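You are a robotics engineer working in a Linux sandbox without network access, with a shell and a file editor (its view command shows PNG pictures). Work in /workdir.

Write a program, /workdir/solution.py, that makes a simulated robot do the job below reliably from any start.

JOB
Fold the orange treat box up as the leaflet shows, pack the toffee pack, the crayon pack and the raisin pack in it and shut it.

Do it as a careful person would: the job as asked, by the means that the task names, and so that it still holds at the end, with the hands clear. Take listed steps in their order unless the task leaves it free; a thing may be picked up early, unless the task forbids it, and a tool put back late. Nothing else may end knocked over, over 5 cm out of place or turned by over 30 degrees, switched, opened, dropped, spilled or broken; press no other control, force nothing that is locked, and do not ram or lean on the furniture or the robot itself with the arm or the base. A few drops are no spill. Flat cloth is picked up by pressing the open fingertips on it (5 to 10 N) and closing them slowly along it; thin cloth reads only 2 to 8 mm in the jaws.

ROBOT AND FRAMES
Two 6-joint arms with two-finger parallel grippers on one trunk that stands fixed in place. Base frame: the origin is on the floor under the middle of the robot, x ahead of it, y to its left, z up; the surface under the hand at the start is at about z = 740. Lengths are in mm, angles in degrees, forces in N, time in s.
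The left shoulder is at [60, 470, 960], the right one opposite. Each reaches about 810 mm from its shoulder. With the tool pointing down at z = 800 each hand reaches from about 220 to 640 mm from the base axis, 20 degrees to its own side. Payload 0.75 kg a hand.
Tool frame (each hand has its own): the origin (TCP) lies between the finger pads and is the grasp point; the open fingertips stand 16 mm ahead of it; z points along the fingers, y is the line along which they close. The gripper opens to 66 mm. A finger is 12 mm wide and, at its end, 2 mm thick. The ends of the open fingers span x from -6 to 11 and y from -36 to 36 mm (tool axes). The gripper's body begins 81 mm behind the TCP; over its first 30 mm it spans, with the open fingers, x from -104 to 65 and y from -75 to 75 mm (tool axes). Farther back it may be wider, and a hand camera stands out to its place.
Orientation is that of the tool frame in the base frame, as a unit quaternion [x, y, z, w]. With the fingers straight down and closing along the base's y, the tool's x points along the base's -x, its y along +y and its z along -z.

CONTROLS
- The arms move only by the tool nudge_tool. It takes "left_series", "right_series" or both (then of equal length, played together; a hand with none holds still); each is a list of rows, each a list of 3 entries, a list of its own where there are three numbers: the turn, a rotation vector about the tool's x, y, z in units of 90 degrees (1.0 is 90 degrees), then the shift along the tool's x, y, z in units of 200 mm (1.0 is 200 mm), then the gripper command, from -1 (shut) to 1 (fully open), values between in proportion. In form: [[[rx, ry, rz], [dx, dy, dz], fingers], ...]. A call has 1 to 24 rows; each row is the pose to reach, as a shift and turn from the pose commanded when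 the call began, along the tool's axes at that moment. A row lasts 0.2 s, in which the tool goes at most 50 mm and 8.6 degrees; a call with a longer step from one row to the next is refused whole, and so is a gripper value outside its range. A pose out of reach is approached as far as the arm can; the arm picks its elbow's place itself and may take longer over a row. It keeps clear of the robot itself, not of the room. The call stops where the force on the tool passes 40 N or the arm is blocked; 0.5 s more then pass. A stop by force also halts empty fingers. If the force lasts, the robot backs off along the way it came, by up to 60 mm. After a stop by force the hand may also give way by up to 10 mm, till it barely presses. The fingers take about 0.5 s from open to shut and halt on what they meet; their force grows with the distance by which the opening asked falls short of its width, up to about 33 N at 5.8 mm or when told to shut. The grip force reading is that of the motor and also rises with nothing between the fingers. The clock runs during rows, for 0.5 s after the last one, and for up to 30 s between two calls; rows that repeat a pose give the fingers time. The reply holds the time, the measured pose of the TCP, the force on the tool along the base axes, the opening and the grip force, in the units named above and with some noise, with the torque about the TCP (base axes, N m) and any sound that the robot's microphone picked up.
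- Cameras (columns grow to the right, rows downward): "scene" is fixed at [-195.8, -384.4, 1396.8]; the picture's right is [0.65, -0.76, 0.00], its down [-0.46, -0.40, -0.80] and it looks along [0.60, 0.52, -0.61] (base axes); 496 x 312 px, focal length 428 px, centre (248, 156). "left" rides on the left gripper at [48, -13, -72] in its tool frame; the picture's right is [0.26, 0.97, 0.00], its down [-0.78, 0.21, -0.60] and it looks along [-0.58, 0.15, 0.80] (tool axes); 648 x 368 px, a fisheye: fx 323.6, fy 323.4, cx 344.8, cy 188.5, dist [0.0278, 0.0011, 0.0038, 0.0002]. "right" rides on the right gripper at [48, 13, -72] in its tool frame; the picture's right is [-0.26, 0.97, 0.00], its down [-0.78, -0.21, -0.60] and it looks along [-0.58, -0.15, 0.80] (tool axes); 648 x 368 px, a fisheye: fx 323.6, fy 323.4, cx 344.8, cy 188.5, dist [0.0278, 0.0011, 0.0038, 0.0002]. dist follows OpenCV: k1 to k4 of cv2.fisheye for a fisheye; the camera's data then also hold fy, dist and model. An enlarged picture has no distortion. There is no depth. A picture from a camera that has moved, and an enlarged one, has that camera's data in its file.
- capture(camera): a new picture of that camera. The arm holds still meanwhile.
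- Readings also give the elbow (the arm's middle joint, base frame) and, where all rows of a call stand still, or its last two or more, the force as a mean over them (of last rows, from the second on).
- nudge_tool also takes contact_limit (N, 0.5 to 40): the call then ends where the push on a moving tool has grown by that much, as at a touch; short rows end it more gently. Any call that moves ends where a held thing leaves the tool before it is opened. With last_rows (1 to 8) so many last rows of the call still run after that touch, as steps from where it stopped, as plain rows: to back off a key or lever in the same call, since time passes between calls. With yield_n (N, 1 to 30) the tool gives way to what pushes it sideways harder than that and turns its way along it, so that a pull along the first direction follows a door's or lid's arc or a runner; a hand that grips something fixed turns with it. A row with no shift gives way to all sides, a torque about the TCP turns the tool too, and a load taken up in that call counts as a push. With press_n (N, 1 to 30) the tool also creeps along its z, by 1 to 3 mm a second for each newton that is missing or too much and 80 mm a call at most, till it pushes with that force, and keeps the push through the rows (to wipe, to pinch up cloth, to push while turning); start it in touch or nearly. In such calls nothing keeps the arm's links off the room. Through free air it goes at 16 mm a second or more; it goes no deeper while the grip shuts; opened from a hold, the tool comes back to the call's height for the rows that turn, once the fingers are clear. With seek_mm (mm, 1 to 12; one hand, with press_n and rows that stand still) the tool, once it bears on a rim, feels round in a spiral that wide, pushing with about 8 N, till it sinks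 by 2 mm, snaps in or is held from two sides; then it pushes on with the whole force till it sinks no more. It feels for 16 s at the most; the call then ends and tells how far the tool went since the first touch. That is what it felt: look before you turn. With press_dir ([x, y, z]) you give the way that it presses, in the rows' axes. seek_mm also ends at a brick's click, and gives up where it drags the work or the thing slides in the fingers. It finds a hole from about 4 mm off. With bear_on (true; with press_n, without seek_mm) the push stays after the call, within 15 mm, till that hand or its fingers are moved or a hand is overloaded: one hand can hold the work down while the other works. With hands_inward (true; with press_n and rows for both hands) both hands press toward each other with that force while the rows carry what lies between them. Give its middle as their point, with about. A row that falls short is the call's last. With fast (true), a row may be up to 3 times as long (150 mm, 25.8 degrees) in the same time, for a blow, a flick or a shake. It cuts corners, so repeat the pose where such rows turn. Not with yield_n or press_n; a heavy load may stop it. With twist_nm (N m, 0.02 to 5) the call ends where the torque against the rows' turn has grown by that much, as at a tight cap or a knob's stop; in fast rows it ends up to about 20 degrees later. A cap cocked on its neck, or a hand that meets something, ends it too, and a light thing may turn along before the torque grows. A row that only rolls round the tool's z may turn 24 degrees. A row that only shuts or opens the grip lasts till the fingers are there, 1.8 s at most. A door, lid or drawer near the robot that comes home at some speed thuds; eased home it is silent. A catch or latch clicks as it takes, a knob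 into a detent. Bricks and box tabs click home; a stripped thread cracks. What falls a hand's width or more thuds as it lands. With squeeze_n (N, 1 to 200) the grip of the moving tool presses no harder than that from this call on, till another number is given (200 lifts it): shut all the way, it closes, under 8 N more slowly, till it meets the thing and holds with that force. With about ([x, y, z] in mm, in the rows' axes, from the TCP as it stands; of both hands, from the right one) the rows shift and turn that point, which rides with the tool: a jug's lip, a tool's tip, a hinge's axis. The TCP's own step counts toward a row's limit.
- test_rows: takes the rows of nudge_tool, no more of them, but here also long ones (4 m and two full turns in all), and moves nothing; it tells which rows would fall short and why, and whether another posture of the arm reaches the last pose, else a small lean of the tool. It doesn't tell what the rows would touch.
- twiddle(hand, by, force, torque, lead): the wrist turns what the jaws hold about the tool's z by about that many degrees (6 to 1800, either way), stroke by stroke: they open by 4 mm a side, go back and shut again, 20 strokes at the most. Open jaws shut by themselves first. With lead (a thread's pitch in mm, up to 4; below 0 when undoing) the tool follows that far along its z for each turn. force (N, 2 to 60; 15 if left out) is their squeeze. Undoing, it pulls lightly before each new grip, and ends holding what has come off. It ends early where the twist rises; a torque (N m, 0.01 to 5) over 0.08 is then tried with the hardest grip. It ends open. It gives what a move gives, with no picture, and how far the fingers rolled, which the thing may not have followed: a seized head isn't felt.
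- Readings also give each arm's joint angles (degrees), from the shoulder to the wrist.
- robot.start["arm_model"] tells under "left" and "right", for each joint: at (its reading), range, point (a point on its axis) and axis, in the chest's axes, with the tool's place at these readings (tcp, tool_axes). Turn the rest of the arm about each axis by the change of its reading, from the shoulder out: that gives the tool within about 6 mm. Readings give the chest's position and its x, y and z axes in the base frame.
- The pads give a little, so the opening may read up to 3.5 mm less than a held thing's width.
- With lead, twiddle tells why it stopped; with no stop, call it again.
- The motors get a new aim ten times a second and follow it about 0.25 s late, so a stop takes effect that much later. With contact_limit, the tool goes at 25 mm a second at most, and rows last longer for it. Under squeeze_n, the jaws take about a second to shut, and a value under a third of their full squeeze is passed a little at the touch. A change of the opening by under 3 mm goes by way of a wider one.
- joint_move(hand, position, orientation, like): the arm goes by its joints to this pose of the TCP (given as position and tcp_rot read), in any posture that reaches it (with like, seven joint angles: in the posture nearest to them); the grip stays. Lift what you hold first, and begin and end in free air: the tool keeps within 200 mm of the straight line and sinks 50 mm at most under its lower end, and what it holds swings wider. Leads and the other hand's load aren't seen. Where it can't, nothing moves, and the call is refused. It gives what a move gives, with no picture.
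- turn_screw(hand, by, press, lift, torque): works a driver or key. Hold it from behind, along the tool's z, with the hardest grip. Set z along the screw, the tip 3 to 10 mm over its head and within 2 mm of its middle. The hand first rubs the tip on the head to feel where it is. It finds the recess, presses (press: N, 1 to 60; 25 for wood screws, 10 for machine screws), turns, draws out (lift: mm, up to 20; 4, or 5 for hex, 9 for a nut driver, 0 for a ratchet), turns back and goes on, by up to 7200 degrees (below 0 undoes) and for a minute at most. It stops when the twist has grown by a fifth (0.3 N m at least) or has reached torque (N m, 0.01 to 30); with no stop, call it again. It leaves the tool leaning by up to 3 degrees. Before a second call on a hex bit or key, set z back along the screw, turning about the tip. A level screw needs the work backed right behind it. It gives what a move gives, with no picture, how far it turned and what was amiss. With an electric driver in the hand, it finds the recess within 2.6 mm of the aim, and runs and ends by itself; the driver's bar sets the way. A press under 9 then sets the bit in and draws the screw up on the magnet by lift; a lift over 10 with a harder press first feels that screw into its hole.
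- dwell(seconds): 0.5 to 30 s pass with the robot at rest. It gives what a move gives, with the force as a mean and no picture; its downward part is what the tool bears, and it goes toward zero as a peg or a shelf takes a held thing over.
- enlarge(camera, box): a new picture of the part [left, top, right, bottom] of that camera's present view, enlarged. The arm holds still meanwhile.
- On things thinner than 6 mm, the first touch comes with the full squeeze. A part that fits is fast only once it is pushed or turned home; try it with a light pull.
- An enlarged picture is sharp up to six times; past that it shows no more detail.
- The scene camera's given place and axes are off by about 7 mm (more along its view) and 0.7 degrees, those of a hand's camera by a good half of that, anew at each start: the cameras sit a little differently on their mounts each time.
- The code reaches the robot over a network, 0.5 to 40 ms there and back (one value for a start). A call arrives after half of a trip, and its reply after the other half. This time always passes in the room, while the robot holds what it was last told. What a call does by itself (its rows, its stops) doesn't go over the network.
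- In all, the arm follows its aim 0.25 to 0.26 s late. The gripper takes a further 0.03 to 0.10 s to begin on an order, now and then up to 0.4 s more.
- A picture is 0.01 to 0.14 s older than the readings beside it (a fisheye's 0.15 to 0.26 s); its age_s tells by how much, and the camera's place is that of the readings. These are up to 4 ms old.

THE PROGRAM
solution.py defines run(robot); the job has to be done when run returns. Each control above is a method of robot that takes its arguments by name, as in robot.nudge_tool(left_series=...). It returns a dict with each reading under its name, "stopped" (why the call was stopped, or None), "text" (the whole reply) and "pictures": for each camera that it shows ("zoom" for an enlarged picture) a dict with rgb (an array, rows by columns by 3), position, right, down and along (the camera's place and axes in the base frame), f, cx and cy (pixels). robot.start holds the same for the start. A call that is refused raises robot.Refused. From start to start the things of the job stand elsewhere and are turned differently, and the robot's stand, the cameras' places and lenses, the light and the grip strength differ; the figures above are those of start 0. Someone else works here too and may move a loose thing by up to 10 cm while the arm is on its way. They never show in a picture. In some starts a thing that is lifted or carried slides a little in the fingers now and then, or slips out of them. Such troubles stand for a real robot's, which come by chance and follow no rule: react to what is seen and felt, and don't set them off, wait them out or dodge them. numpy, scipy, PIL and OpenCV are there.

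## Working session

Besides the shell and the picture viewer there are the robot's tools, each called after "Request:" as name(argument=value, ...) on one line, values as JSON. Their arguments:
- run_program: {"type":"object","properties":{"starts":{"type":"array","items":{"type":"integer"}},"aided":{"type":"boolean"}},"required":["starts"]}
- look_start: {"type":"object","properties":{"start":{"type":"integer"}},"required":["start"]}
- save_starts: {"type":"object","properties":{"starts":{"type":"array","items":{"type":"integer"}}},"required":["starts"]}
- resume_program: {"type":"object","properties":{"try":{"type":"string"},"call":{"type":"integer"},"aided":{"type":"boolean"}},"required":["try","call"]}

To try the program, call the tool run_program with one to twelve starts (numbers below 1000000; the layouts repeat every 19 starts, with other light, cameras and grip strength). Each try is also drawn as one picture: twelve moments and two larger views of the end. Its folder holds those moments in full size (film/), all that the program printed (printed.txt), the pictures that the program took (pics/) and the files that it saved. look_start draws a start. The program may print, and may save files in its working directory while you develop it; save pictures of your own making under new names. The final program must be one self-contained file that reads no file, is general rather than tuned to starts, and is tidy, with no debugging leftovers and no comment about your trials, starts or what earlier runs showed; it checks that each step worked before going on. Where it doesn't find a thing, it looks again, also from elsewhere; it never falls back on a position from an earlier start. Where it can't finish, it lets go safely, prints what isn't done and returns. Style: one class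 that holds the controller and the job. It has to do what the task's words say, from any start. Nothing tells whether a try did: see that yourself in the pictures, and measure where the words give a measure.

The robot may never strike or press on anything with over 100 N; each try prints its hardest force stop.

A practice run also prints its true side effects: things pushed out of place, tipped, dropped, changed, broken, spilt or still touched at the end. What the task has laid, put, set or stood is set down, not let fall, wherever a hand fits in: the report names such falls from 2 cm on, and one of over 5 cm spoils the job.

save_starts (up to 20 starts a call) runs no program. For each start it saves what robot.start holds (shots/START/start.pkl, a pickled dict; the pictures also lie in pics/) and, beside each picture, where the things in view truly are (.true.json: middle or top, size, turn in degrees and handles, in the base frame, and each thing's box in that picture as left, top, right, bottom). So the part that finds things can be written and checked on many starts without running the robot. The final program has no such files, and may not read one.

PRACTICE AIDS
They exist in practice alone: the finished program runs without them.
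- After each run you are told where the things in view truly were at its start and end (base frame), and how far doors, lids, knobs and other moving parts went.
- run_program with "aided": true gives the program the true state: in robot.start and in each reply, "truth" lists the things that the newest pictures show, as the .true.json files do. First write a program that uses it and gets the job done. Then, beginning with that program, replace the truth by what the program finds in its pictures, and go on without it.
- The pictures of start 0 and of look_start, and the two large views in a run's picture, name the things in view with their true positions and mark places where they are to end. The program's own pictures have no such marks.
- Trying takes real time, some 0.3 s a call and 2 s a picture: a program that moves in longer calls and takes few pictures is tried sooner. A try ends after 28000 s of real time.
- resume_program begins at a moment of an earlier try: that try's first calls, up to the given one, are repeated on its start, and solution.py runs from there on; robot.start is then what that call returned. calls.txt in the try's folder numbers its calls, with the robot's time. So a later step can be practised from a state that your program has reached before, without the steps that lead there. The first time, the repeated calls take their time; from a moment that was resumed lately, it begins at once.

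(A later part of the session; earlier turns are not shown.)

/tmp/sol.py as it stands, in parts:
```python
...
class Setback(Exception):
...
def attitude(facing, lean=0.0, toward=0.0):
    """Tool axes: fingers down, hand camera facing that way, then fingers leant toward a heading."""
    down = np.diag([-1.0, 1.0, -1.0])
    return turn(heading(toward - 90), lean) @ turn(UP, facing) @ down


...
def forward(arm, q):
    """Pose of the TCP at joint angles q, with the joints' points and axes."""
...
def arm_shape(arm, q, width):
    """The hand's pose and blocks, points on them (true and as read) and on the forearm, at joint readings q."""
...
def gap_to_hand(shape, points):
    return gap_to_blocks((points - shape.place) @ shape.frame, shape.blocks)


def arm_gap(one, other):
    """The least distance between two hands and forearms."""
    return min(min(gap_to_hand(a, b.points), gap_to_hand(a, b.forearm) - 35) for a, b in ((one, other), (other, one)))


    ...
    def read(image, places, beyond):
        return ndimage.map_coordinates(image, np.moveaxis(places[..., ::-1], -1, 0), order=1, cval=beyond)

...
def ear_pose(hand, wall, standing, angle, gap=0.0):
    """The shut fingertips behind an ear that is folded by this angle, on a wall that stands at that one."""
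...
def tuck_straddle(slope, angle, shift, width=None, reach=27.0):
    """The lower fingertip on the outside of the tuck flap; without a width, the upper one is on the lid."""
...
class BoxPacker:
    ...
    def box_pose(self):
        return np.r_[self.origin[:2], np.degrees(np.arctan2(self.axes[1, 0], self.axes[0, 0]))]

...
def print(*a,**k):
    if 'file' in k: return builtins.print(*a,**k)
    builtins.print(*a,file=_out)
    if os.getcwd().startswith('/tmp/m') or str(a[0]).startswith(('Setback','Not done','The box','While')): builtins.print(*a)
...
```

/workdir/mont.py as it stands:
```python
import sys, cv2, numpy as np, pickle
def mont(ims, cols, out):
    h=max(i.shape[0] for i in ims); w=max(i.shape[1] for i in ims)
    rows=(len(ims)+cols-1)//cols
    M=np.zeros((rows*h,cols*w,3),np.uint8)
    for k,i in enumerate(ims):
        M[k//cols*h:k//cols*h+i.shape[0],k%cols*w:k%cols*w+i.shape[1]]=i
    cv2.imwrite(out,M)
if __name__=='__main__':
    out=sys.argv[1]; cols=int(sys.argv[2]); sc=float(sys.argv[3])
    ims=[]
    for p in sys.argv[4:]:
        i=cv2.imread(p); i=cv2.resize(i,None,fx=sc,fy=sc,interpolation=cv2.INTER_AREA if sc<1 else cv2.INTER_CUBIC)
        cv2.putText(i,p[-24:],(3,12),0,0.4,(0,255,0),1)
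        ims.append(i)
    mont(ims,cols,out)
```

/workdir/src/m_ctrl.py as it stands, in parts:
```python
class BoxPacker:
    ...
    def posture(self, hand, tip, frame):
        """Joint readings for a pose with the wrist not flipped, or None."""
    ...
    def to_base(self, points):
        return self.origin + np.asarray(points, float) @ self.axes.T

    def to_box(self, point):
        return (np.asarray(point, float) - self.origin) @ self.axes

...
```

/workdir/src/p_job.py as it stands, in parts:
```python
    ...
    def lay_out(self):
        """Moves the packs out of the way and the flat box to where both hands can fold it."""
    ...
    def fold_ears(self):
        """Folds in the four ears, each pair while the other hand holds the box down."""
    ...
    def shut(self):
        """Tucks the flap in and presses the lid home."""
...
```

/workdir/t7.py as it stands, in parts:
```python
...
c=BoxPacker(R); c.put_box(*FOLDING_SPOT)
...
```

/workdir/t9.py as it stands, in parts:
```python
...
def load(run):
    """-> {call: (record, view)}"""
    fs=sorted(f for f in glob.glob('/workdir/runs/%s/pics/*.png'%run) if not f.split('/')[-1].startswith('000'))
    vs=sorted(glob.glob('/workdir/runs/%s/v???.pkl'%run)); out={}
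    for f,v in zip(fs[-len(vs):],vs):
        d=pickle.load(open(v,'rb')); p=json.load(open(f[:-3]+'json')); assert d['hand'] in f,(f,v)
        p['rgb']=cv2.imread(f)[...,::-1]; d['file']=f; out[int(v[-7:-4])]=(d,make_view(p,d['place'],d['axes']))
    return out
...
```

```bash
cd /workdir && for n in 24 33; do grep -E '^(Setback|Not|While|   !)' runs/091_start$n/out.txt | grep -v heard | cut -c1-260; done; W=150 ./ev 091_start24 474 14 3; W=150 ./ev 091_start33 511 10 3
```

```text
   ! 474 right hand out of reach, approached as far as the arm can: row 1 (row 1: the arm would meet the other arm; short by 9.0 mm and 1.0 degrees)
Setback while shutting the lid: a move was cut short: out of reach.
   ! 499 right hand out of reach, approached as far as the arm can: row 1 (row 1: the arm would meet the other arm; short by 4.0 mm and 0.0 degrees)
Setback while shutting the lid: a move was cut short: out of reach.
Not done: shutting the lid.
   ! 511 stopped in row 6 (left hand): the arm was blocked (hand on something outside); the commanded pose is now the measured one
Setback while shutting the lid: a move was cut short: stopped in row 6 (left hand): the arm was blocked (hand on something outside); the commanded pose is now the measured one.
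   ! 534 right hand out of reach, approached as far as the arm can: row 5 (row 5: the arm would meet the other arm; short by 7.0 mm and 0.0 degrees) | stopped in row 5 (left hand): the arm was blocked (hand on
Setback while shutting the lid: a move was cut short: stopped in row 5 (left hand): the arm was blocked (hand on something outside); the commanded pose is now the measured one.
Not done: shutting the lid.
462 shut R[-50 -12 103] e[0 2 1] F[0 0 3] w0 box[-1 0 1] 0 T=53 L=58 F=83 rw=87 lw=87 rt=82 lt=82 ri=98 ro=89
463 travel L[14 131 190] e[0 1 0] F[-3 2 -1] w65 box[-1 0 1] 0 T=53 L=58 F=83 rw=87 lw=87 rt=82 lt=82 ri=98 ro=89
465 travel L[85 101 90] e[0 1 0] F[-4 4 -1] w59 box[-3 -1 1] 0 T=53 L=58 F=83 lw=87 rw=87 lt=82 rt=82 lo=89 li=97
466 back_up L[76 4 8] e[-3 4 -3] F[2 -1 2] w59 box[-3 -1 1] 0 T=53 B=88 L=58 F=83 rw=87 li=97 ri=98 lw=87 lo=89
470 back_up L[72 0 8] e[2 0 0] F[6 -6 -2] w59 box[-3 -2 1] 0 T=53 B=88 L=59 F=83 rw=87 ri=98 li=97 ro=89 lw=87
471 back_up L[71 0 2] e[1 0 1] F[-7 8 6] w59 box[-3 -2 1] 0 T=53 B=88 L=59 F=83 rw=87 ri=98 li=97 ro=89 lo=89
473 tuck_in R[-40 -9 111] e[-4 2 -3] F[-3 -5 1] w48 box[-2 -1 1] -1 B=89 T=65 L=53 F=83 rw=87 ri=98 li=97 ro=89 lw=87
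474 tuck_in R[-39 -9 112] e[0 0 0] F[-3 -4 0] w48 box[-2 -1 1] -1 B=89 T=66 L=53 F=83 rw=87 ri=98 li=97 ro=89 lw=87
475 let_go L[84 0 72] e[0 0 0] F[-1 0 -2] w59 box[-1 -1 1] 0 T=66 B=89 L=52 F=83 rw=87 lw=87 rt=82 lt=82
476 travel L[-39 237 214] e[0 0 4] F[2 -2 1] w65 box[0 0 1] 0 T=66 L=52 F=83 rw=87 lw=87 rt=82 lt=82 ri=98 ro=89
477 let_go R[-82 -72 182] e[5 -1 8] F[2 6 -1] w47 box[0 -1 1] 0 T=49 rw=85 L=33 rt=82 F=83 ri=98 ro=89 lw=84
501 travel L[13 129 189] e[-1 0 0] F[-4 3 -1] w65 box[3 2 1] -1 T=52 L=53 F=83 rw=87 rt=83 lw=87 ri=96 lt=88 ro=89
503 travel L[84 99 89] e[0 0 0] F[-4 4 0] w59 box[3 1 1] -1 T=53 L=54 F=83 lw=87 rw=87 lt=88 rt=83 lo=89 li=91
504 back_up L[78 0 9] e[-1 0 -2] F[1 -2 2] w59 box[3 1 1] -1 T=53 B=92 L=54 F=83 rw=87 ri=96 li=91 rt=83 ro=89
508 back_up L[70 0 7] e[0 0 -1] F[6 -6 -3] w59 box[3 1 1] -1 B=92 T=53 L=54 F=83 rw=87 ri=96 li=91 ro=89 rt=83
509 back_up L[68 0 0] e[-1 0 0] F[-2 3 2] w59 box[3 1 1] -1 B=92 T=53 L=54 F=83 rw=87 ri=96 li=91 ro=89 lo=89
511 tuck_in R[-43 -8 119] e[0 0 0] F[1 3 0] w48 box[3 3 1] -2 T=48 B=92 L=40 rw=86 ri=96 F=83 li=91 ro=89 lo=89
512 let_go L[81 3 72] e[1 2 2] F[-1 1 -2] w59 box[2 3 1] -2 T=48 L=36 B=92 rw=85 F=83 lw=85 rt=83 lt=88
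513 travel L[-50 240 214] e[0 1 3] F[4 -2 1] w65 box[2 3 1] -2 T=48 L=36 rw=85 F=83 lw=85 rt=83 lt=88 ri=96 ro=89
514 let_go R[-92 -71 181] e[1 -2 2] F[1 3 -1] w48 box[3 2 1] -2 T=48 rw=84 rt=83 L=29 F=83 ri=96 ro=89 lw=85 lt=88
```

```bash
cd /workdir && ls runs/091_start24 | grep -v -E '^[vf][0-9]+' ; sed -n '470,475p' runs/091_start24/calls.txt | cut -c1-400; cat t12.py; cat mock.py
```

```text
calibrate.pkl
calls.txt
fill.pkl
film
film.png
fold_ears.pkl
fold_sides.pkl
fold_tuck.pkl
fold_wings.pkl
lay_out.pkl
log.txt
out.txt
pics
printed.txt
raise_walls.pkl
shut.pkl
solution.py
470 897.1 s nudge_tool
471 898.4 s nudge_tool
472 899.4 s nudge_tool
473 901.3 s nudge_tool
474 902.0 s nudge_tool
475 903.9 s nudge_tool
exec(open('t7.py').read().split("def dense")[0])
import glob
np.set_printoptions(precision=0,suppress=True,linewidth=200)
for s in (1,2,4,6,9,10,11,12,18):
  d=pickle.load(open('runs/089_start%d/fold_ears.pkl'%s,'rb')); c.arms=d['arms']
  for h,w in (('right','back'),('left','back')):
   o=[]
   for spot in ((362,112,0),(378,120,5),(350,100,-5),(375,125,-5),(350,120,5)):
    c.put_box(*spot); p,f=ear_pose(h,w,78,0,38); q=c.posture(h,c.to_base(p),c.axes@f); Q=[]
    if q is None: o.append("nostart"); continue
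    for a in range(0,161,5):
        p,f=ear_pose(h,w,78,a); q=inverse(c.arms[h],c.to_base(p)-c.axes@f@TIP,c.axes@f,q+c.arms[h].offset)
        if q is None: break
        q=q-c.arms[h].offset; Q.append(np.degrees(q))
    Q=np.array(Q); bad=(Q<np.degrees(JOINT_LOW))|(Q>np.degrees(JOINT_HIGH))
    o.append('%s q5 %.0f q2 %.0f q4 %.0f'%(('!%s'%np.flatnonzero(bad.any(0)) if bad.any() else '')+('' if len(Q)==33 else 'none%d'%len(Q)),Q[:,4].min(),Q[:,1].max(),np.abs(Q[:,3]).max()))
   print(s,h[0],' |'.join(o))
import sys,pickle,json,os,copy,numpy as np,cv2
from types import SimpleNamespace
from scipy.spatial.transform import Rotation as Rot
GAP=float(os.environ.get('GAP',12))
D='/tmp/m'+os.environ.get('M',''); os.makedirs(D,exist_ok=True); os.chdir(D); os.system('rm -f %s/*'%D)
G={}; exec(compile(open(os.environ.get('SOL','/workdir/solution.py')).read(),'/workdir/solution.py','exec'),G); g=SimpleNamespace(**G)
G['deflection']=lambda *a:np.zeros(6)
COL={'crayon':(55,100,170),'toffee':(220,190,60),'raisin':(200,50,35)}
class Mock:
    class Refused(Exception): pass
    def __init__(s,n):
        s.start=pickle.load(open(f'/workdir/shots/{n}/start.pkl','rb')); T={}
        for c in ['scene','left','right']:
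            for t in json.load(open(f'/workdir/shots/{n}/pics/000_{c}.true.json'))['things']: T[t['name']]=t
        s.edge=-267 if n%19==5 else -222; s.inbox={}; s.t=0; s.calls=0; s.pics=0; b=T['orange treat box']; s.blank=[*b['centre'][:2],b['yaw']+90]
        s.packs={k:[*T[k+' pack']['centre'][:2],T[k+' pack']['yaw']+90] for k in COL}
        s.arms={h:g.make_arm(s.start,h) for h in g.HANDS}; s.q={h:a.rest.copy() for h,a in s.arms.items()}; s.c=copy.deepcopy(s.q); s.w={h:66 for h in s.q}
        s.qlog=[]; s.off={h:np.zeros(6) for h in s.q}; s.flat=True
    def sync(s,dev):
        s.flat=False; s.packs={k:p.values for k,p in dev.packs.items()}
        for h,a in dev.arms.items(): s.q[h]=a.read.copy(); s.c[h]=a.sent.copy(); s.arms[h].offset=a.offset; s.arms[h].mount=a.mount
    def nudge_tool(s,**kw):
        H=[h for h in s.q if kw.get(h+'_series') is not None]; base={h:g.forward(s.arms[h],s.c[h])[:2] for h in H}; d=s.dev
        n=len(kw[H[0]+'_series']); assert 1<=n<=24; gaps=[]; low=room=bx=999; q5=9; free=d.where.startswith('travel')
        box=d.to_base(g.box_points(d.angles))
        for k in range(n):
            for h in H:
                r,dd,gr=kw[h+'_series'][k]; a=s.arms[h]; p0,r0=base[h]; assert -1<=gr<=1
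                s.c[h]=g.inverse(a,p0+r0@np.array(dd)*200,r0@g.rot(np.array(r)*np.pi/2),s.c[h]); s.w[h]=(gr+1)*33
                s.q[h]=np.clip(s.q[h],s.c[h]+g.JOINT_LAG[1],s.c[h]+g.JOINT_LAG[0]); s.qlog.append((h,s.q[h].copy())); q5=min(q5,s.q[h][4])
            S={h:g.arm_shape(s.arms[h],s.q[h],s.w[h]) for h in s.q}
            for h in H:
                low=min(low,(g.block_points(g.HAND_BLOCKS)@S[h].frame.T+S[h].place)[:,2].min()-740); room=min(room,g.room_left(S[h],d.edge))
                if free: bx=min(bx,g.gap_to_hand(S[h],box))
            gaps.append(g.arm_gap(*S.values()))
        o=''
        if min(gaps)<GAP: o+=' GAP %d'%min(gaps)
        if low<-6 or room<12: o+=' ROOM table %.0f room %.0f'%(low,room)
        if bx<8: o+=' BOX %.0f'%bx
        if q5<.12: o+=' q5 %.0f'%np.degrees(q5)
        if o: print('   #',s.calls+1,d.where,o)
        s.t+=n*.2+.5; s.calls+=1
        if free: s.tt=getattr(s,'tt',0)+n*.2+.5
        return s.reply()
    def reply(s):
        d=s.dev; o=dict(stopped=None,text='t: heard: click' if 'roll_side' in d.where else 't: 0',t=round(s.t,1))
        for h,q in s.q.items():
            p,r=g.forward(s.arms[h],q)[:2]; w=s.w[h]
            if h=='right' and w<1 and 'pack' in d.where+'pack'*bool(d.carried):
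                k=d.carried or min(s.packs,key=lambda k:np.linalg.norm(p[:2]-s.packs[k][:2])); w=g.PACKS[k].size[0]-1
                if d.carried: t=p+r@g.TIP; s.packs[k]=[t[0],t[1],np.degrees(np.arctan2(-r[0,1],r[1,1]))]
            o[h+'_position']=p; o[h+'_tcp_rot']=Rot.from_matrix(r).as_quat(); o[h+'_joint angles']=np.insert(np.degrees(q),2,0); o[h+'_wrist_force']=[0,0,0]; o[h+'_grip_width']=w; o[h+'_gripper_force']=0
        return o
    def dwell(s,seconds): s.t+=seconds; return s.reply()
    def capture(s,camera):
        s.pics+=1; s.calls+=1; d=s.dev; a=s.arms[camera]; p=dict(s.start['pictures'][camera]); v=g.make_view(p,*g.camera_pose(a,s.q[camera]+a.offset,a.mount))
        im=np.full((368,648,3),(60,40,30),np.uint8)
        def paint(F,c,hull=False):
            L=g.pixel_loops(v,F)
            if hull: L=[cv2.convexHull(l.astype(np.float32))[:,0] for l in L]
            m=g.covered((368*2,648*2),[l*2+.5 for l in L]); m=cv2.erode(cv2.morphologyEx(m,cv2.MORPH_CLOSE,np.ones((7,7))),np.ones((2,2)))
            m=cv2.resize(m.astype(np.float32),(648,368),interpolation=cv2.INTER_AREA)[...,None]; im[:]=im*(1-m)+m*np.array(c)
        paint([g.sampled(np.array([[x,y,740.],[x+100,y,740],[x+100,y+100,740],[x,y+100,740]]),10) for x in range(215,800,100) for y in range(s.edge,500,100)],(190,195,200))
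        if any('drag_to' in l for l in [open('log.txt').read()]) or d.angles['left back ear']: s.flat=False
        paint(g.placed(g.box_faces(d.angles),*(s.blank if s.flat else d.box_pose())),(215,100,35))
        for k,q in s.packs.items():
            w,l,h=g.PACKS[k].size
            if k in d.packed or k in s.inbox: q=[*d.to_base((4,s.inbox.setdefault(k,d.packed.get(k)),0))[:2],0]
            if k!=d.carried and (k not in d.packed or d.angles['lid']<20): paint(g.placed(g.block_faces((l,w,h)),*q),COL[k])
        o=g.OTHER[camera]; S=g.arm_shape(s.arms[o],s.q[o],s.w[o])
        F=[g.block_points(b[None])@S.frame.T+S.place for b in S.blocks]+[c+g.block_points(np.array([[[-30.]*3,[30.]*3]])) for c in S.forearm]
        F=[f for f in F if ((f-v.place)@v.axes[:,2]).min()>10]
        if F: paint(F,(25,22,22),True)
        S=g.arm_shape(a,s.q[camera],66); e=g.FINGER[0]+(g.FINGER[1]-g.FINGER[0])*3.6; F=[]
        for sd in (1,-1):
            r=[np.array([[x0,sd*(y0+s.w[camera]/2-33),z],[x1,sd*(y0+s.w[camera]/2-33),z],[x1,sd*(y1+s.w[camera]/2-33),z],[x0,sd*(y1+s.w[camera]/2-33),z]]) for z,x0,x1,y0,y1 in (g.FINGER[0],e)]
            F+=[g.sampled(np.array([r[0][k-1],r[0][k],r[1][k],r[1][k-1]]),3)@S.frame.T+S.place for k in range(4)]
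        paint(F,(25,22,22)); p['rgb']=im; cv2.imwrite('m%03d.png'%s.calls,im[...,::-1])
        return dict(text='taken',stopped=None,pictures={camera:p})
if __name__=='__main__':
    m=Mock(int(sys.argv[1]) if len(sys.argv)>1 else 5)
    G['run'](m)
    print('mock ok t=%.0f travel=%.0f calls=%d pics=%d'%(m.t,m.tt,m.calls,m.pics))
    for h in m.q:
        Q=np.degrees([q for k,q in m.qlog if k==h])
        if len(Q): print(h,Q.min(0).round(),Q.max(0).round())
```

```bash
cd /workdir && head -20 t7.py; cat > t13.py <<'EOF'
exec(open('t7.py').read().split("def dense")[0])
import glob,copy
np.set_printoptions(precision=0,suppress=True,linewidth=200)
def read_shape(arm,q,w):
    a=copy.copy(arm); a.offset=np.zeros(6); return arm_shape(a,q,w)
for f in sorted(glob.glob('runs/091_*/shut.pkl'))+glob.glob('runs/088*/shut.pkl')+glob.glob('runs/089*/shut.pkl'):
    d=pickle.load(open(f,'rb')); c.arms=d['arms']; c.origin,c.axes=d['origin'],d['axes']
    o=[]
    for lean in (2,10,18,26):
        fl=attitude(0,lean,180); ql=c.posture('left',c.to_base((70,0,1)),c.axes@fl)
        if ql is None: o.append('none'); continue
        g=[]
        for pose in (tuck_straddle(55,55,0,48,24),tuck_straddle(55,70,6,48.),tuck_straddle(58,106,6,48.),tuck_straddle(75,106,10)):
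            qr=c.posture('right',c.to_base(pose[0]),c.axes@pose[1])
            g.append(arm_gap(read_shape(c.arms['left'],ql,60),read_shape(c.arms['right'],qr,pose[2])))
        o.append('%s q%s'%(np.array(g),np.degrees(ql)[[1,2,4]]))
    print(f[5:-9],c.box_pose(),' | '.join(o))
EOF
python3 t13.py
```

```text
import pickle,numpy as np
exec(''.join(open('src/'+f).read() for f in 'a_head.py b_box.py c_see.py d_poses.py m_ctrl.py n_look.py p_job.py'.split()))
class R: start=pickle.load(open('shots/5/start.pkl','rb'))
c=BoxPacker(R); c.put_box(*FOLDING_SPOT)
def dense(angles,names):
    places=folded(angles); out=[]
    for n in names:
        r=RIMS[n][0]
        for s in (1,.8,.6,.3): out.append((r*s+r.mean(0)*(1-s)+(0,0,1.5))@places[n][0].T+places[n][1])
    return c.to_base(np.concatenate(out))
def shape(h,p,f):
    q=c.posture(h,c.to_base(p),f)
    return (None,None) if q is None else (arm_shape(c.arms[h],q,0),q)
if __name__=='__main__':
  for (h,w),att in EAR_ATTITUDES.items():
    side,end=SIDE[h],ENDS[w]; ear='%s %s ear'%(h,w)
    cands=[att]+{('right','back'):[(-21,28,60),(-21,28,85),(-10,24,94),(0,22,90),(-21,20,90),(-30,20,100)],('right','front'):[(-38,24,70),(-38,24,80)]}.get((h,w),[])
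    for a in cands:
      f=attitude(*a)
      for gap in (26,34,42):
091_start12 [396.  82.   2.] [34. 32. 21. 36.] q[59. 52. 71.] | [36. 42. 36. 50.] q[67. 37. 84.] | none | none
091_start19 [399.  71.   1.] [30. 33. 22. 38.] q[62. 47. 72.] | none | none | none
091_start2 [381.  68.   1.] [39. 33. 22. 36.] q[59. 52. 70.] | [50. 45. 37. 50.] q[66. 38. 82.] | none | none
091_start22 [383.  75.  -0.] [37. 31. 21. 37.] q[58. 54. 73.] | [37. 43. 35. 52.] q[65. 40. 86.] | none | none
091_start24 [383.  73.   1.] [16. 18. 14. 17.] q[59. 53. 69.] | [23. 29. 21. 29.] q[66. 40. 81.] | none | none
091_start27 [379.  72.   1.] [34. 27. 16. 28.] q[58. 55. 69.] | [43. 38. 29. 43.] q[64. 42. 81.] | none | none
091_start33 [371.  67.  -4.] [15. 18. 13. 24.] q[59. 53. 68.] | [18. 24. 24. 37.] q[66. 38. 82.] | none | none
091_start35 [379.  66.  -3.] [35. 28. 17. 31.] q[60. 50. 73.] | none | none | none
091_start4 [388.  70.   3.] [24. 18.  8. 26.] q[59. 52. 70.] | [39. 32. 21. 41.] q[66. 38. 83.] | none | none
091_start7 [390.  67.  -1.] [28. 25. 13. 24.] q[61. 48. 72.] | none | none | none
088_start13 [386.  62.   1.] [32. 26. 15. 30.] q[61. 48. 72.] | none | none | none
089_start18 [384.  67.   1.] [25. 25. 13. 20.] q[60. 51. 71.] | [36. 33. 23. 34.] q[67. 36. 84.] | none | none
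```

```bash
cd /workdir && cat > t13.py <<'EOF'
exec(open('t7.py').read().split("def dense")[0])
import glob,copy
np.set_printoptions(precision=0,suppress=True,linewidth=200)
def read_shape(arm,q,w):
    a=copy.copy(arm); a.offset=np.zeros(6); return arm_shape(a,q,w)
def parts(a,b): return np.array([min(gap_to_hand(a,b.points),gap_to_hand(b,a.points)),gap_to_hand(b,a.forearm)-35])
for f in sorted(glob.glob('runs/091_*/shut.pkl')):
    d=pickle.load(open(f,'rb')); c.arms=d['arms']; c.origin,c.axes=d['origin'],d['axes']
    o=[]
    for sh in (read_shape,arm_shape):
        fl=attitude(0,2,180); ql=c.posture('left',c.to_base((70,0,1)),c.axes@fl)
        g=[]
        for pose in (tuck_straddle(55,55,0,48,24),tuck_straddle(55,70,6,48.),tuck_straddle(58,106,6,48.),tuck_straddle(75,106,10)):
            qr=c.posture('right',c.to_base(pose[0]),c.axes@pose[1])
            g.append(parts(sh(c.arms['left'],ql,60),sh(c.arms['right'],qr,pose[2])))
        o.append('hand%s fore%s'%tuple(np.array(g).T))
    print(f[14:-9],' | '.join(o), np.degrees(c.arms['left'].offset),np.degrees(c.arms['right'].offset))
print(c.to_box(forward(c.arms['left'],ql)[2]))
EOF
python3 t13.py; ls runs/091_start33/film; python3 mont.py v/a.png 2 0.6 runs/091_start33/film/$(ls runs/091_start33/film | tail -2 | head -1) runs/091_start33/film/$(ls runs/091_start33/film | tail -1)
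```

```text
12 hand[39. 32. 21. 36.] fore[34. 37. 47. 79.] | hand[35. 29. 17. 30.] fore[38. 41. 49. 79.] [-1. -0. -0.  2. -0. -3.] [-0. -0.  1. -1.  2. -0.]
19 hand[41. 34. 22. 38.] fore[30. 33. 43. 75.] | hand[35. 29. 17. 30.] fore[37. 40. 48. 77.] [-0. -0. -0.  3.  1.  1.] [ 0.  0. -0. -3.  4.  2.]
2 hand[39. 33. 22. 36.] fore[45. 47. 56. 86.] | hand[35. 29. 17. 30.] fore[40. 42. 51. 80.] [ 1.  0. -0. -2.  1.  2.] [-0.  0. -0. -0.  1.  4.]
22 hand[37. 31. 21. 37.] fore[38. 45. 56. 86.] | hand[35. 29. 17. 30.] fore[38. 40. 49. 79.] [-0.  0. -0.  3. -4.  0.] [-0.  0. -0. -4.  1. -3.]
24 hand[34. 27. 14. 17.] fore[16. 18. 28. 60.] | hand[35. 29. 17. 30.] fore[40. 42. 51. 81.] [-3. -1.  0.  7.  1. -1.] [-0. -0.  0.  0. -1. -3.]
27 hand[34. 27. 16. 28.] fore[39. 41. 51. 81.] | hand[35. 29. 17. 30.] fore[40. 43. 52. 81.] [-0.  0. -0. -0.  0.  4.] [-0. -0.  0.  1.  0. -1.]
33 hand[33. 26. 13. 24.] fore[15. 18. 29. 63.] | hand[35. 29. 17. 30.] fore[35. 37. 47. 77.] [-2. -0.  0.  5.  2. -2.] [ 1. -0.  1. -2.  0.  1.]
35 hand[35. 28. 17. 31.] fore[36. 42. 51. 80.] | hand[35. 29. 17. 30.] fore[33. 38. 46. 76.] [ 0. -0.  0. -2. -1. -1.] [-0.  0. -0. -0. -0. -0.]
4 hand[24. 18.  8. 26.] fore[38. 44. 58. 85.] | hand[35. 29. 17. 30.] fore[42. 44. 52. 82.] [ 0.  0. -0. -2.  0. -2.] [ 2.  0. -0. -6. -2. -1.]
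7 hand[32. 25. 13. 24.] fore[28. 34. 50. 77.] | hand[35. 29. 17. 30.] fore[34. 39. 47. 76.] [ 0.  0. -1. -2.  1.  3.] [ 0.  0.  0. -1. -1. -3.]
[[-335.  398.  172.]
 [-335.  398.  220.]
 [-124.  198.  314.]
 [  13.   67.  249.]
 [  81.    2.  216.]
 [  76.   -1.  112.]]
00_0s.png
01_47s.png
02_89s.png
03_113s.png
04_160s.png
05_221s.png
06_328s.png
07_457s.png
08_634s.png
09_745s.png
10_873s.png
11_999s.png
```

```bash
cd /workdir; cat > cal.py <<'EOF'
import pickle,glob,numpy as np
def calibrations():
    out={}
    for f in sorted(glob.glob('/workdir/runs/*/lay_out.pkl')):
        if int(f.split('/')[3][:3])<88: continue
        n=int(f.split('start')[1].split('/')[0]); out.setdefault(n%19,[]).append(pickle.load(open(f,'rb'))['arms'])
    return dict(sorted(out.items()))
if __name__=='__main__':
    np.set_printoptions(precision=1,suppress=True,linewidth=200)
    for k,v in calibrations().items():
        for a in v: print(k,np.degrees(a['left'].offset),np.degrees(a['right'].offset))
EOF
python3 cal.py; cat > t14.py <<'EOF'
exec(open('t7.py').read().split("def dense")[0])
import glob,copy
np.set_printoptions(precision=0,suppress=True,linewidth=200)
for f in sorted(glob.glob('runs/091_*/fold_ears.pkl')):
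    d=pickle.load(open(f,'rb')); c.arms=d['arms']; c.origin,c.axes=d['origin'],d['axes']; st=d['angles']['front']
    s,fr=ear_pose('left','front',st,0,38); o=[]
    for p,fr in [(s+(0,18,10),fr),(s,fr)]+[ear_pose('left','front',st,a) for a in (0,30,60)]:
        q=c.posture('left',c.to_base(p),c.axes@fr); P=arm_shape(c.arms['left'],q,0).read_points
        k=np.maximum(P[:,0]-165,P[:,2]-835).argmin(); o.append(P[k])
    print(f[14:-14],c.box_pose(),round(st),*o)
EOF
python3 t14.py
```

```text
0 [-0.5 -0.3 -0.2  2.8  1.3  0.6] [ 0.1  0.1 -0.2 -2.7  4.5  2. ]
0 [-0.5 -0.3 -0.1  2.8  1.3  0.6] [ 0.1  0.2 -0.3 -2.6  4.5  2. ]
1 [ 0.1  0.1 -0.4 -0.4 -1.3 -0.8] [ 0.8  0.  -0.3 -2.8 -1.   1.4]
1 [ 0.2  0.1 -0.5 -0.4 -1.2 -0.6] [ 0.7 -0.  -0.2 -2.8 -1.   1.4]
2 [ 0.7  0.2 -0.3 -2.4  0.9  1.4] [-0.4  0.2  0.  -0.2  1.   4.4]
2 [ 0.7  0.2 -0.2 -2.5  0.8  1.5] [-0.3  0.2 -0.  -0.2  1.1  4.4]
3 [-0.1  0.1 -0.5  2.8 -3.5 -0.2] [-0.2  0.1 -0.1 -3.6  0.6 -3.5]
3 [-0.   0.1 -0.5  2.7 -3.5  0. ] [-0.2  0.1 -0.1 -3.6  0.6 -3.4]
4 [ 0.5  0.3 -0.4 -2.5  0.3 -1.8] [ 2.3  0.4 -0.3 -6.2 -1.5 -0.6]
4 [ 0.4  0.3 -0.4 -2.5  0.4 -1.8] [ 2.3  0.5 -0.4 -6.2 -1.5 -0.5]
5 [-3.2 -0.5  0.1  6.6  0.9 -0.9] [-0.2 -0.4  0.5  0.3 -1.1 -3.2]
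6 [-0.5 -0.2 -0.2  2.2 -0.1  0.9] [-1.  -0.4  0.4  0.5  1.4 -2.4]
7 [ 0.1  0.4 -0.9 -2.   1.2  3.1] [ 0.4  0.2  0.  -1.  -1.4 -3.1]
7 [ 0.2  0.4 -0.9 -2.   1.2  3.2] [ 0.5  0.2  0.1 -1.  -1.4 -3. ]
8 [-0.3  0.1 -0.3 -0.1  0.5  3.8] [-0.4 -0.4  0.2  1.   0.1 -1.1]
9 [ 0.8  0.2 -0.3 -2.5 -0.8 -1.9] [-0.5 -0.2  0.5 -0.   0.  -4.1]
10 [ 0.7 -0.1  0.  -1.9  0.7 -0.2] [-1.2 -0.1 -0.4  2.2  3.2 -2.3]
11 [-0.3 -0.2 -0.1  0.9 -0.9  1.5] [-0.4 -0.1 -0.1 -0.5  0.3  1.9]
12 [-0.6 -0.1  0.   2.4 -0.2 -2.6] [-0.4 -0.3  0.6 -1.3  2.1 -0.2]
12 [-0.6 -0.1 -0.   2.4 -0.1 -2.6] [-0.5 -0.4  0.7 -1.3  2.  -0.2]
14 [-2.2 -0.3  0.   5.1  1.7 -2.2] [ 0.5 -0.2  0.6 -2.3  0.5  1.1]
15 [-0.9 -0.5 -0.1  1.4  1.5  3.9] [-0.7 -0.6  0.2  3.2 -0.6 -2.3]
16 [ 0.4 -0.3  0.4 -1.6 -1.3 -0.6] [-0.   0.1 -0.3 -0.4 -0.  -0. ]
18 [-1.9 -0.1  0.1  3.3  0.4 -0.8] [-0.2 -0.3  0.1  1.  -0.9  1. ]
12 [363. 110.  -2.] 80 [181. 360. 846.] [178. 333. 843.] [210. 306. 863.] [216. 303. 854.] [224. 289. 852.]
19 [370.  98.  -5.] 81 [193. 328. 865.] [191. 310. 855.] [229. 306. 855.] [235. 303. 846.] [242. 289. 843.]
2 [364.  99.   4.] 79 [164. 325. 842.] [165. 307. 832.] [199. 276. 860.] [206. 274. 852.] [214. 282. 877.]
20 [358. 111.   1.] 80 [175. 346. 846.] [163. 331. 837.] [196. 298. 865.] [202. 295. 856.] [211. 282. 854.]
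22 [357.  98.   0.] 80 [175. 342. 848.] [164. 328. 839.] [195. 304. 861.] [200. 292. 858.] [207. 279. 856.]
24 [373. 102.  -3.] 80 [186. 344. 853.] [181. 318. 849.] [216. 305. 854.] [222. 302. 845.] [228. 288. 843.]
27 [358. 102.  -1.] 80 [174. 350. 839.] [172. 324. 835.] [202. 298. 856.] [209. 295. 847.] [217. 282. 845.]
33 [368. 101.  -3.] 81 [185. 340. 854.] [181. 314. 850.] [216. 301. 856.] [222. 298. 847.] [229. 284. 844.]
34 [358. 108.   2.] 80 [165. 352. 835.] [163. 326. 832.] [193. 301. 851.] [200. 298. 842.] [208. 285. 840.]
35 [363. 106.   1.] 80 [175. 339. 847.] [175. 313. 844.] [209. 289. 865.] [215. 286. 856.] [223. 273. 854.]
4 [364.  87.   4.] 80 [173. 306. 846.] [162. 289. 837.] [199. 258. 865.] [205. 256. 857.] [214. 265. 882.]
7 [360. 107.   0.] 81 [172. 350. 840.] [171. 323. 837.] [203. 298. 858.] [210. 295. 849.] [218. 282. 847.]
```

```bash
cd /workdir && cat t8.py
```

```text
exec(open('t7.py').read().split("if __name__")[0])
import sys
zs=np.r_[16:-12:-4,-12:-74:-8,-73]
def sec(z): 
    Z=[-73,-28,-12,-4,16]; return [np.interp(z,Z,v) for v in ([-27,-18,-11,-10.1,-1.7],[28,18,14,11.7,8.2],[27,19,13,11,2.5])]
FB=np.array([[[sec(b)[0],-sec(b)[2],b],[sec(b)[1],sec(b)[2],a]] for a,b in zip(zs,zs[1:])]); BL=np.r_[HAND_BLOCKS,FB]
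def gap(p,f,P): return gap_to_blocks((P-(c.to_base(p)-f@TIP))@f,BL)
def ep(end,side,wall,angle,frame,gap=0.0,r=33,h=11):
    out, normal = swung(end * X, UP, wall); along, inward = swung(side * Y, normal, angle)
    point = np.array([end * 51.5, side * 80, CARD / 2]) + h * out + r * along - inward * (stand_off(inward, frame) + gap)
    return np.maximum(point, (-np.inf, -np.inf, 16))
h,w=sys.argv[1:3]; side,end=SIDE[h],ENDS[w]; ear='%s %s ear'%(h,w)
Q=np.r_[dense({'back':76},['lid','tuck',h+' wing']),dense({'back':82},['lid','tuck',h+' wing'])]; Q=Q[(Q[:,1]-112)*side>-30]
Q2=np.r_[Q,dense({'back':93,'lid':3},['lid','tuck',h+' wing']),dense({'back':88},['lid','tuck',h+' wing'])]; Q2=Q2[(Q2[:,1]-112)*side>-30]
if w=='front': Q2=np.r_[Q,dense({'back':85},['lid','tuck',h+' wing'])]
Q3=np.r_[Q,dense({'back':86},['lid','tuck',h+' wing'])]
P=np.r_[dense({'back':79,'front':79,ear:-17},[ear])]
oe='%s %s ear'%(h,'front' if w=='back' else 'back')
O=np.r_[dense({'back':80,'front':80,oe:(-15 if w=='back' else 84)},[oe]),dense({'back':80,'front':80,oe:(5 if w=='back' else 76)},[oe])]

def score(v,show=False):
    A=v.reshape(3,3); at=lambda ang: attitude(*[np.interp(ang,(0,50,130),A[:,k]) for k in range(3)]); g,r=38,35
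    f0=at(0); p=ep(end,side,79,0,f0,g,r)
    line=[p+np.array([0,side*42,40])*t*(1,1,t) for t in np.linspace(0,1,4)]
    e=min(gap(x,f0,P) for x in line); l=min(gap(x,f0,Q) for x in line+[ep(end,side,79,0,f0,g*t,r) for t in (.33,.66)])
    ot=[];sw=[];q5=99;room=99; q=None; q46=[]; jm=99
    for ang in (-2,-1,0,17,33,50,70,90,110,130,160):
        f=at(ang); x=p+(0,side*14,8) if ang==-2 else p if ang<0 else ep(end,side,79,ang,f,0,r,np.interp(ang,(0,120),(11,20)))
        q=c.posture(h,c.to_base(x),f) if q is None else c.joints_for(h,c.to_base(x),f,q)
        if q is None: return (print(v,'unreachable',ang) if show else 0) or -99
        s=arm_shape(c.arms[h],q,0); q5=min(q5,np.degrees(q[4])); room=min(room,room_left(s,-222)); q46.append(np.degrees(q[3])); jm=min(jm,(np.degrees(np.minimum(JOINT_HIGH-q,q-JOINT_LOW))*[1,1,1,.6,1,.6]).min())
        if ang>=0: sw.append(gap(x,f,Q2 if ang<110 else Q3)); ot.append(gap(x,f,O))
    if show: print(np.round(A).astype(int).tolist(),'ear %.0f lid %.0f'%(e,l),'sweep',np.round(sw),'other',np.round(ot),'q5 %.0f room %.0f'%(q5,room),'jm %.0f'%jm)
    return min(min(ot)+2,e-1,l,min(sw),(q5-2),jm,room+(4 if h=='left' else -14),18)-np.abs(np.diff(A,axis=0)).sum()*.008
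for v in eval(sys.argv[3]):
    v=np.array(v,float); best=score(v,True); rg=np.random.default_rng(1)
    for k in range(int(sys.argv[4])):
        u=v+rg.normal(size=9)*([12,4,12]*3)*rg.choice([.3,1,2])*(rg.random(9)<.35); u[[1,4,7]]=np.clip(u[[1,4,7]],5,46)
        s=score(u)
        if s>best: best,v=s,u
    if int(sys.argv[4]): score(v,True)
```

```bash
cd /workdir && sed -e 's/room+(4 if h==.left. else -14)/room-12/' t8.py > t8b.py && (python3 t8b.py left front "[(168,39,-108,168,38,-95,168,38,-90),(190,39,-108,175,38,-95,168,38,-90),(200,39,-108,180,38,-95,168,38,-90),(140,39,-108,155,38,-95,168,38,-90),(180,39,-96,172,38,-92,168,38,-90)]" 0; timeout 400 python3 t8b.py left front "[(190,39,-108,175,38,-95,168,38,-90)]" 250 & timeout 400 python3 t8b.py left front "[(168,39,-108,168,38,-95,168,38,-90)]" 250; wait)
```

```text
[[168, 39, -108], [168, 38, -95], [168, 38, -90]] ear 12 lid 69 sweep [53. 49. 44. 39. 29. 23. 20. 23. 31.] other [61. 55. 47. 37. 26. 20. 18. 20. 29.] q5 31 room 9 jm 26
[[190, 39, -108], [175, 38, -95], [168, 38, -90]] ear 12 lid 72 sweep [59. 52. 45. 38. 27. 22. 20. 23. 31.] other [56. 52. 45. 36. 27. 21. 18. 20. 29.] q5 31 room 23 jm 12
[[200, 39, -108], [180, 38, -95], [168, 38, -90]] ear 10 lid 75 sweep [57. 58. 48. 38. 26. 22. 20. 23. 31.] other [55. 51. 44. 36. 27. 21. 19. 20. 29.] q5 31 room 22 jm 6
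[[140, 39, -108], [155, 38, -95], [168, 38, -90]] ear 8 lid 69 sweep [55. 53. 48. 42. 31. 23. 19. 23. 31.] other [61. 55. 46. 37. 26. 20. 17. 20. 29.] q5 31 room 15 jm 29
[[180, 39, -96], [172, 38, -92], [168, 38, -90]] ear 16 lid 80 sweep [65. 58. 50. 41. 30. 24. 21. 23. 31.] other [64. 56. 46. 37. 26. 21. 18. 20. 29.] q5 31 room -1 jm 28
[[190, 39, -108], [175, 38, -95], [168, 38, -90]] ear 12 lid 72 sweep [59. 52. 45. 38. 27. 22. 20. 23. 31.] other [56. 52. 45. 36. 27. 21. 18. 20. 29.] q5 31 room 23 jm 12
[[190, 37, -107], [175, 37, -105], [172, 40, -96]] ear 12 lid 72 sweep [58. 49. 39. 27. 17. 13. 13. 18. 28.] other [57. 50. 42. 34. 25. 19. 17. 18. 27.] q5 36 room 23 jm 12
[[168, 39, -108], [168, 38, -95], [168, 38, -90]] ear 12 lid 69 sweep [53. 49. 44. 39. 29. 23. 20. 23. 31.] other [61. 55. 47. 37. 26. 20. 18. 20. 29.] q5 31 room 9 jm 26
[[167, 28, -120], [166, 28, -100], [164, 31, -95]] ear 11 lid 62 sweep [45. 41. 37. 32. 23. 16. 13. 16. 27.] other [56. 51. 44. 37. 27. 20. 16. 18. 28.] q5 29 room 22 jm 10
```

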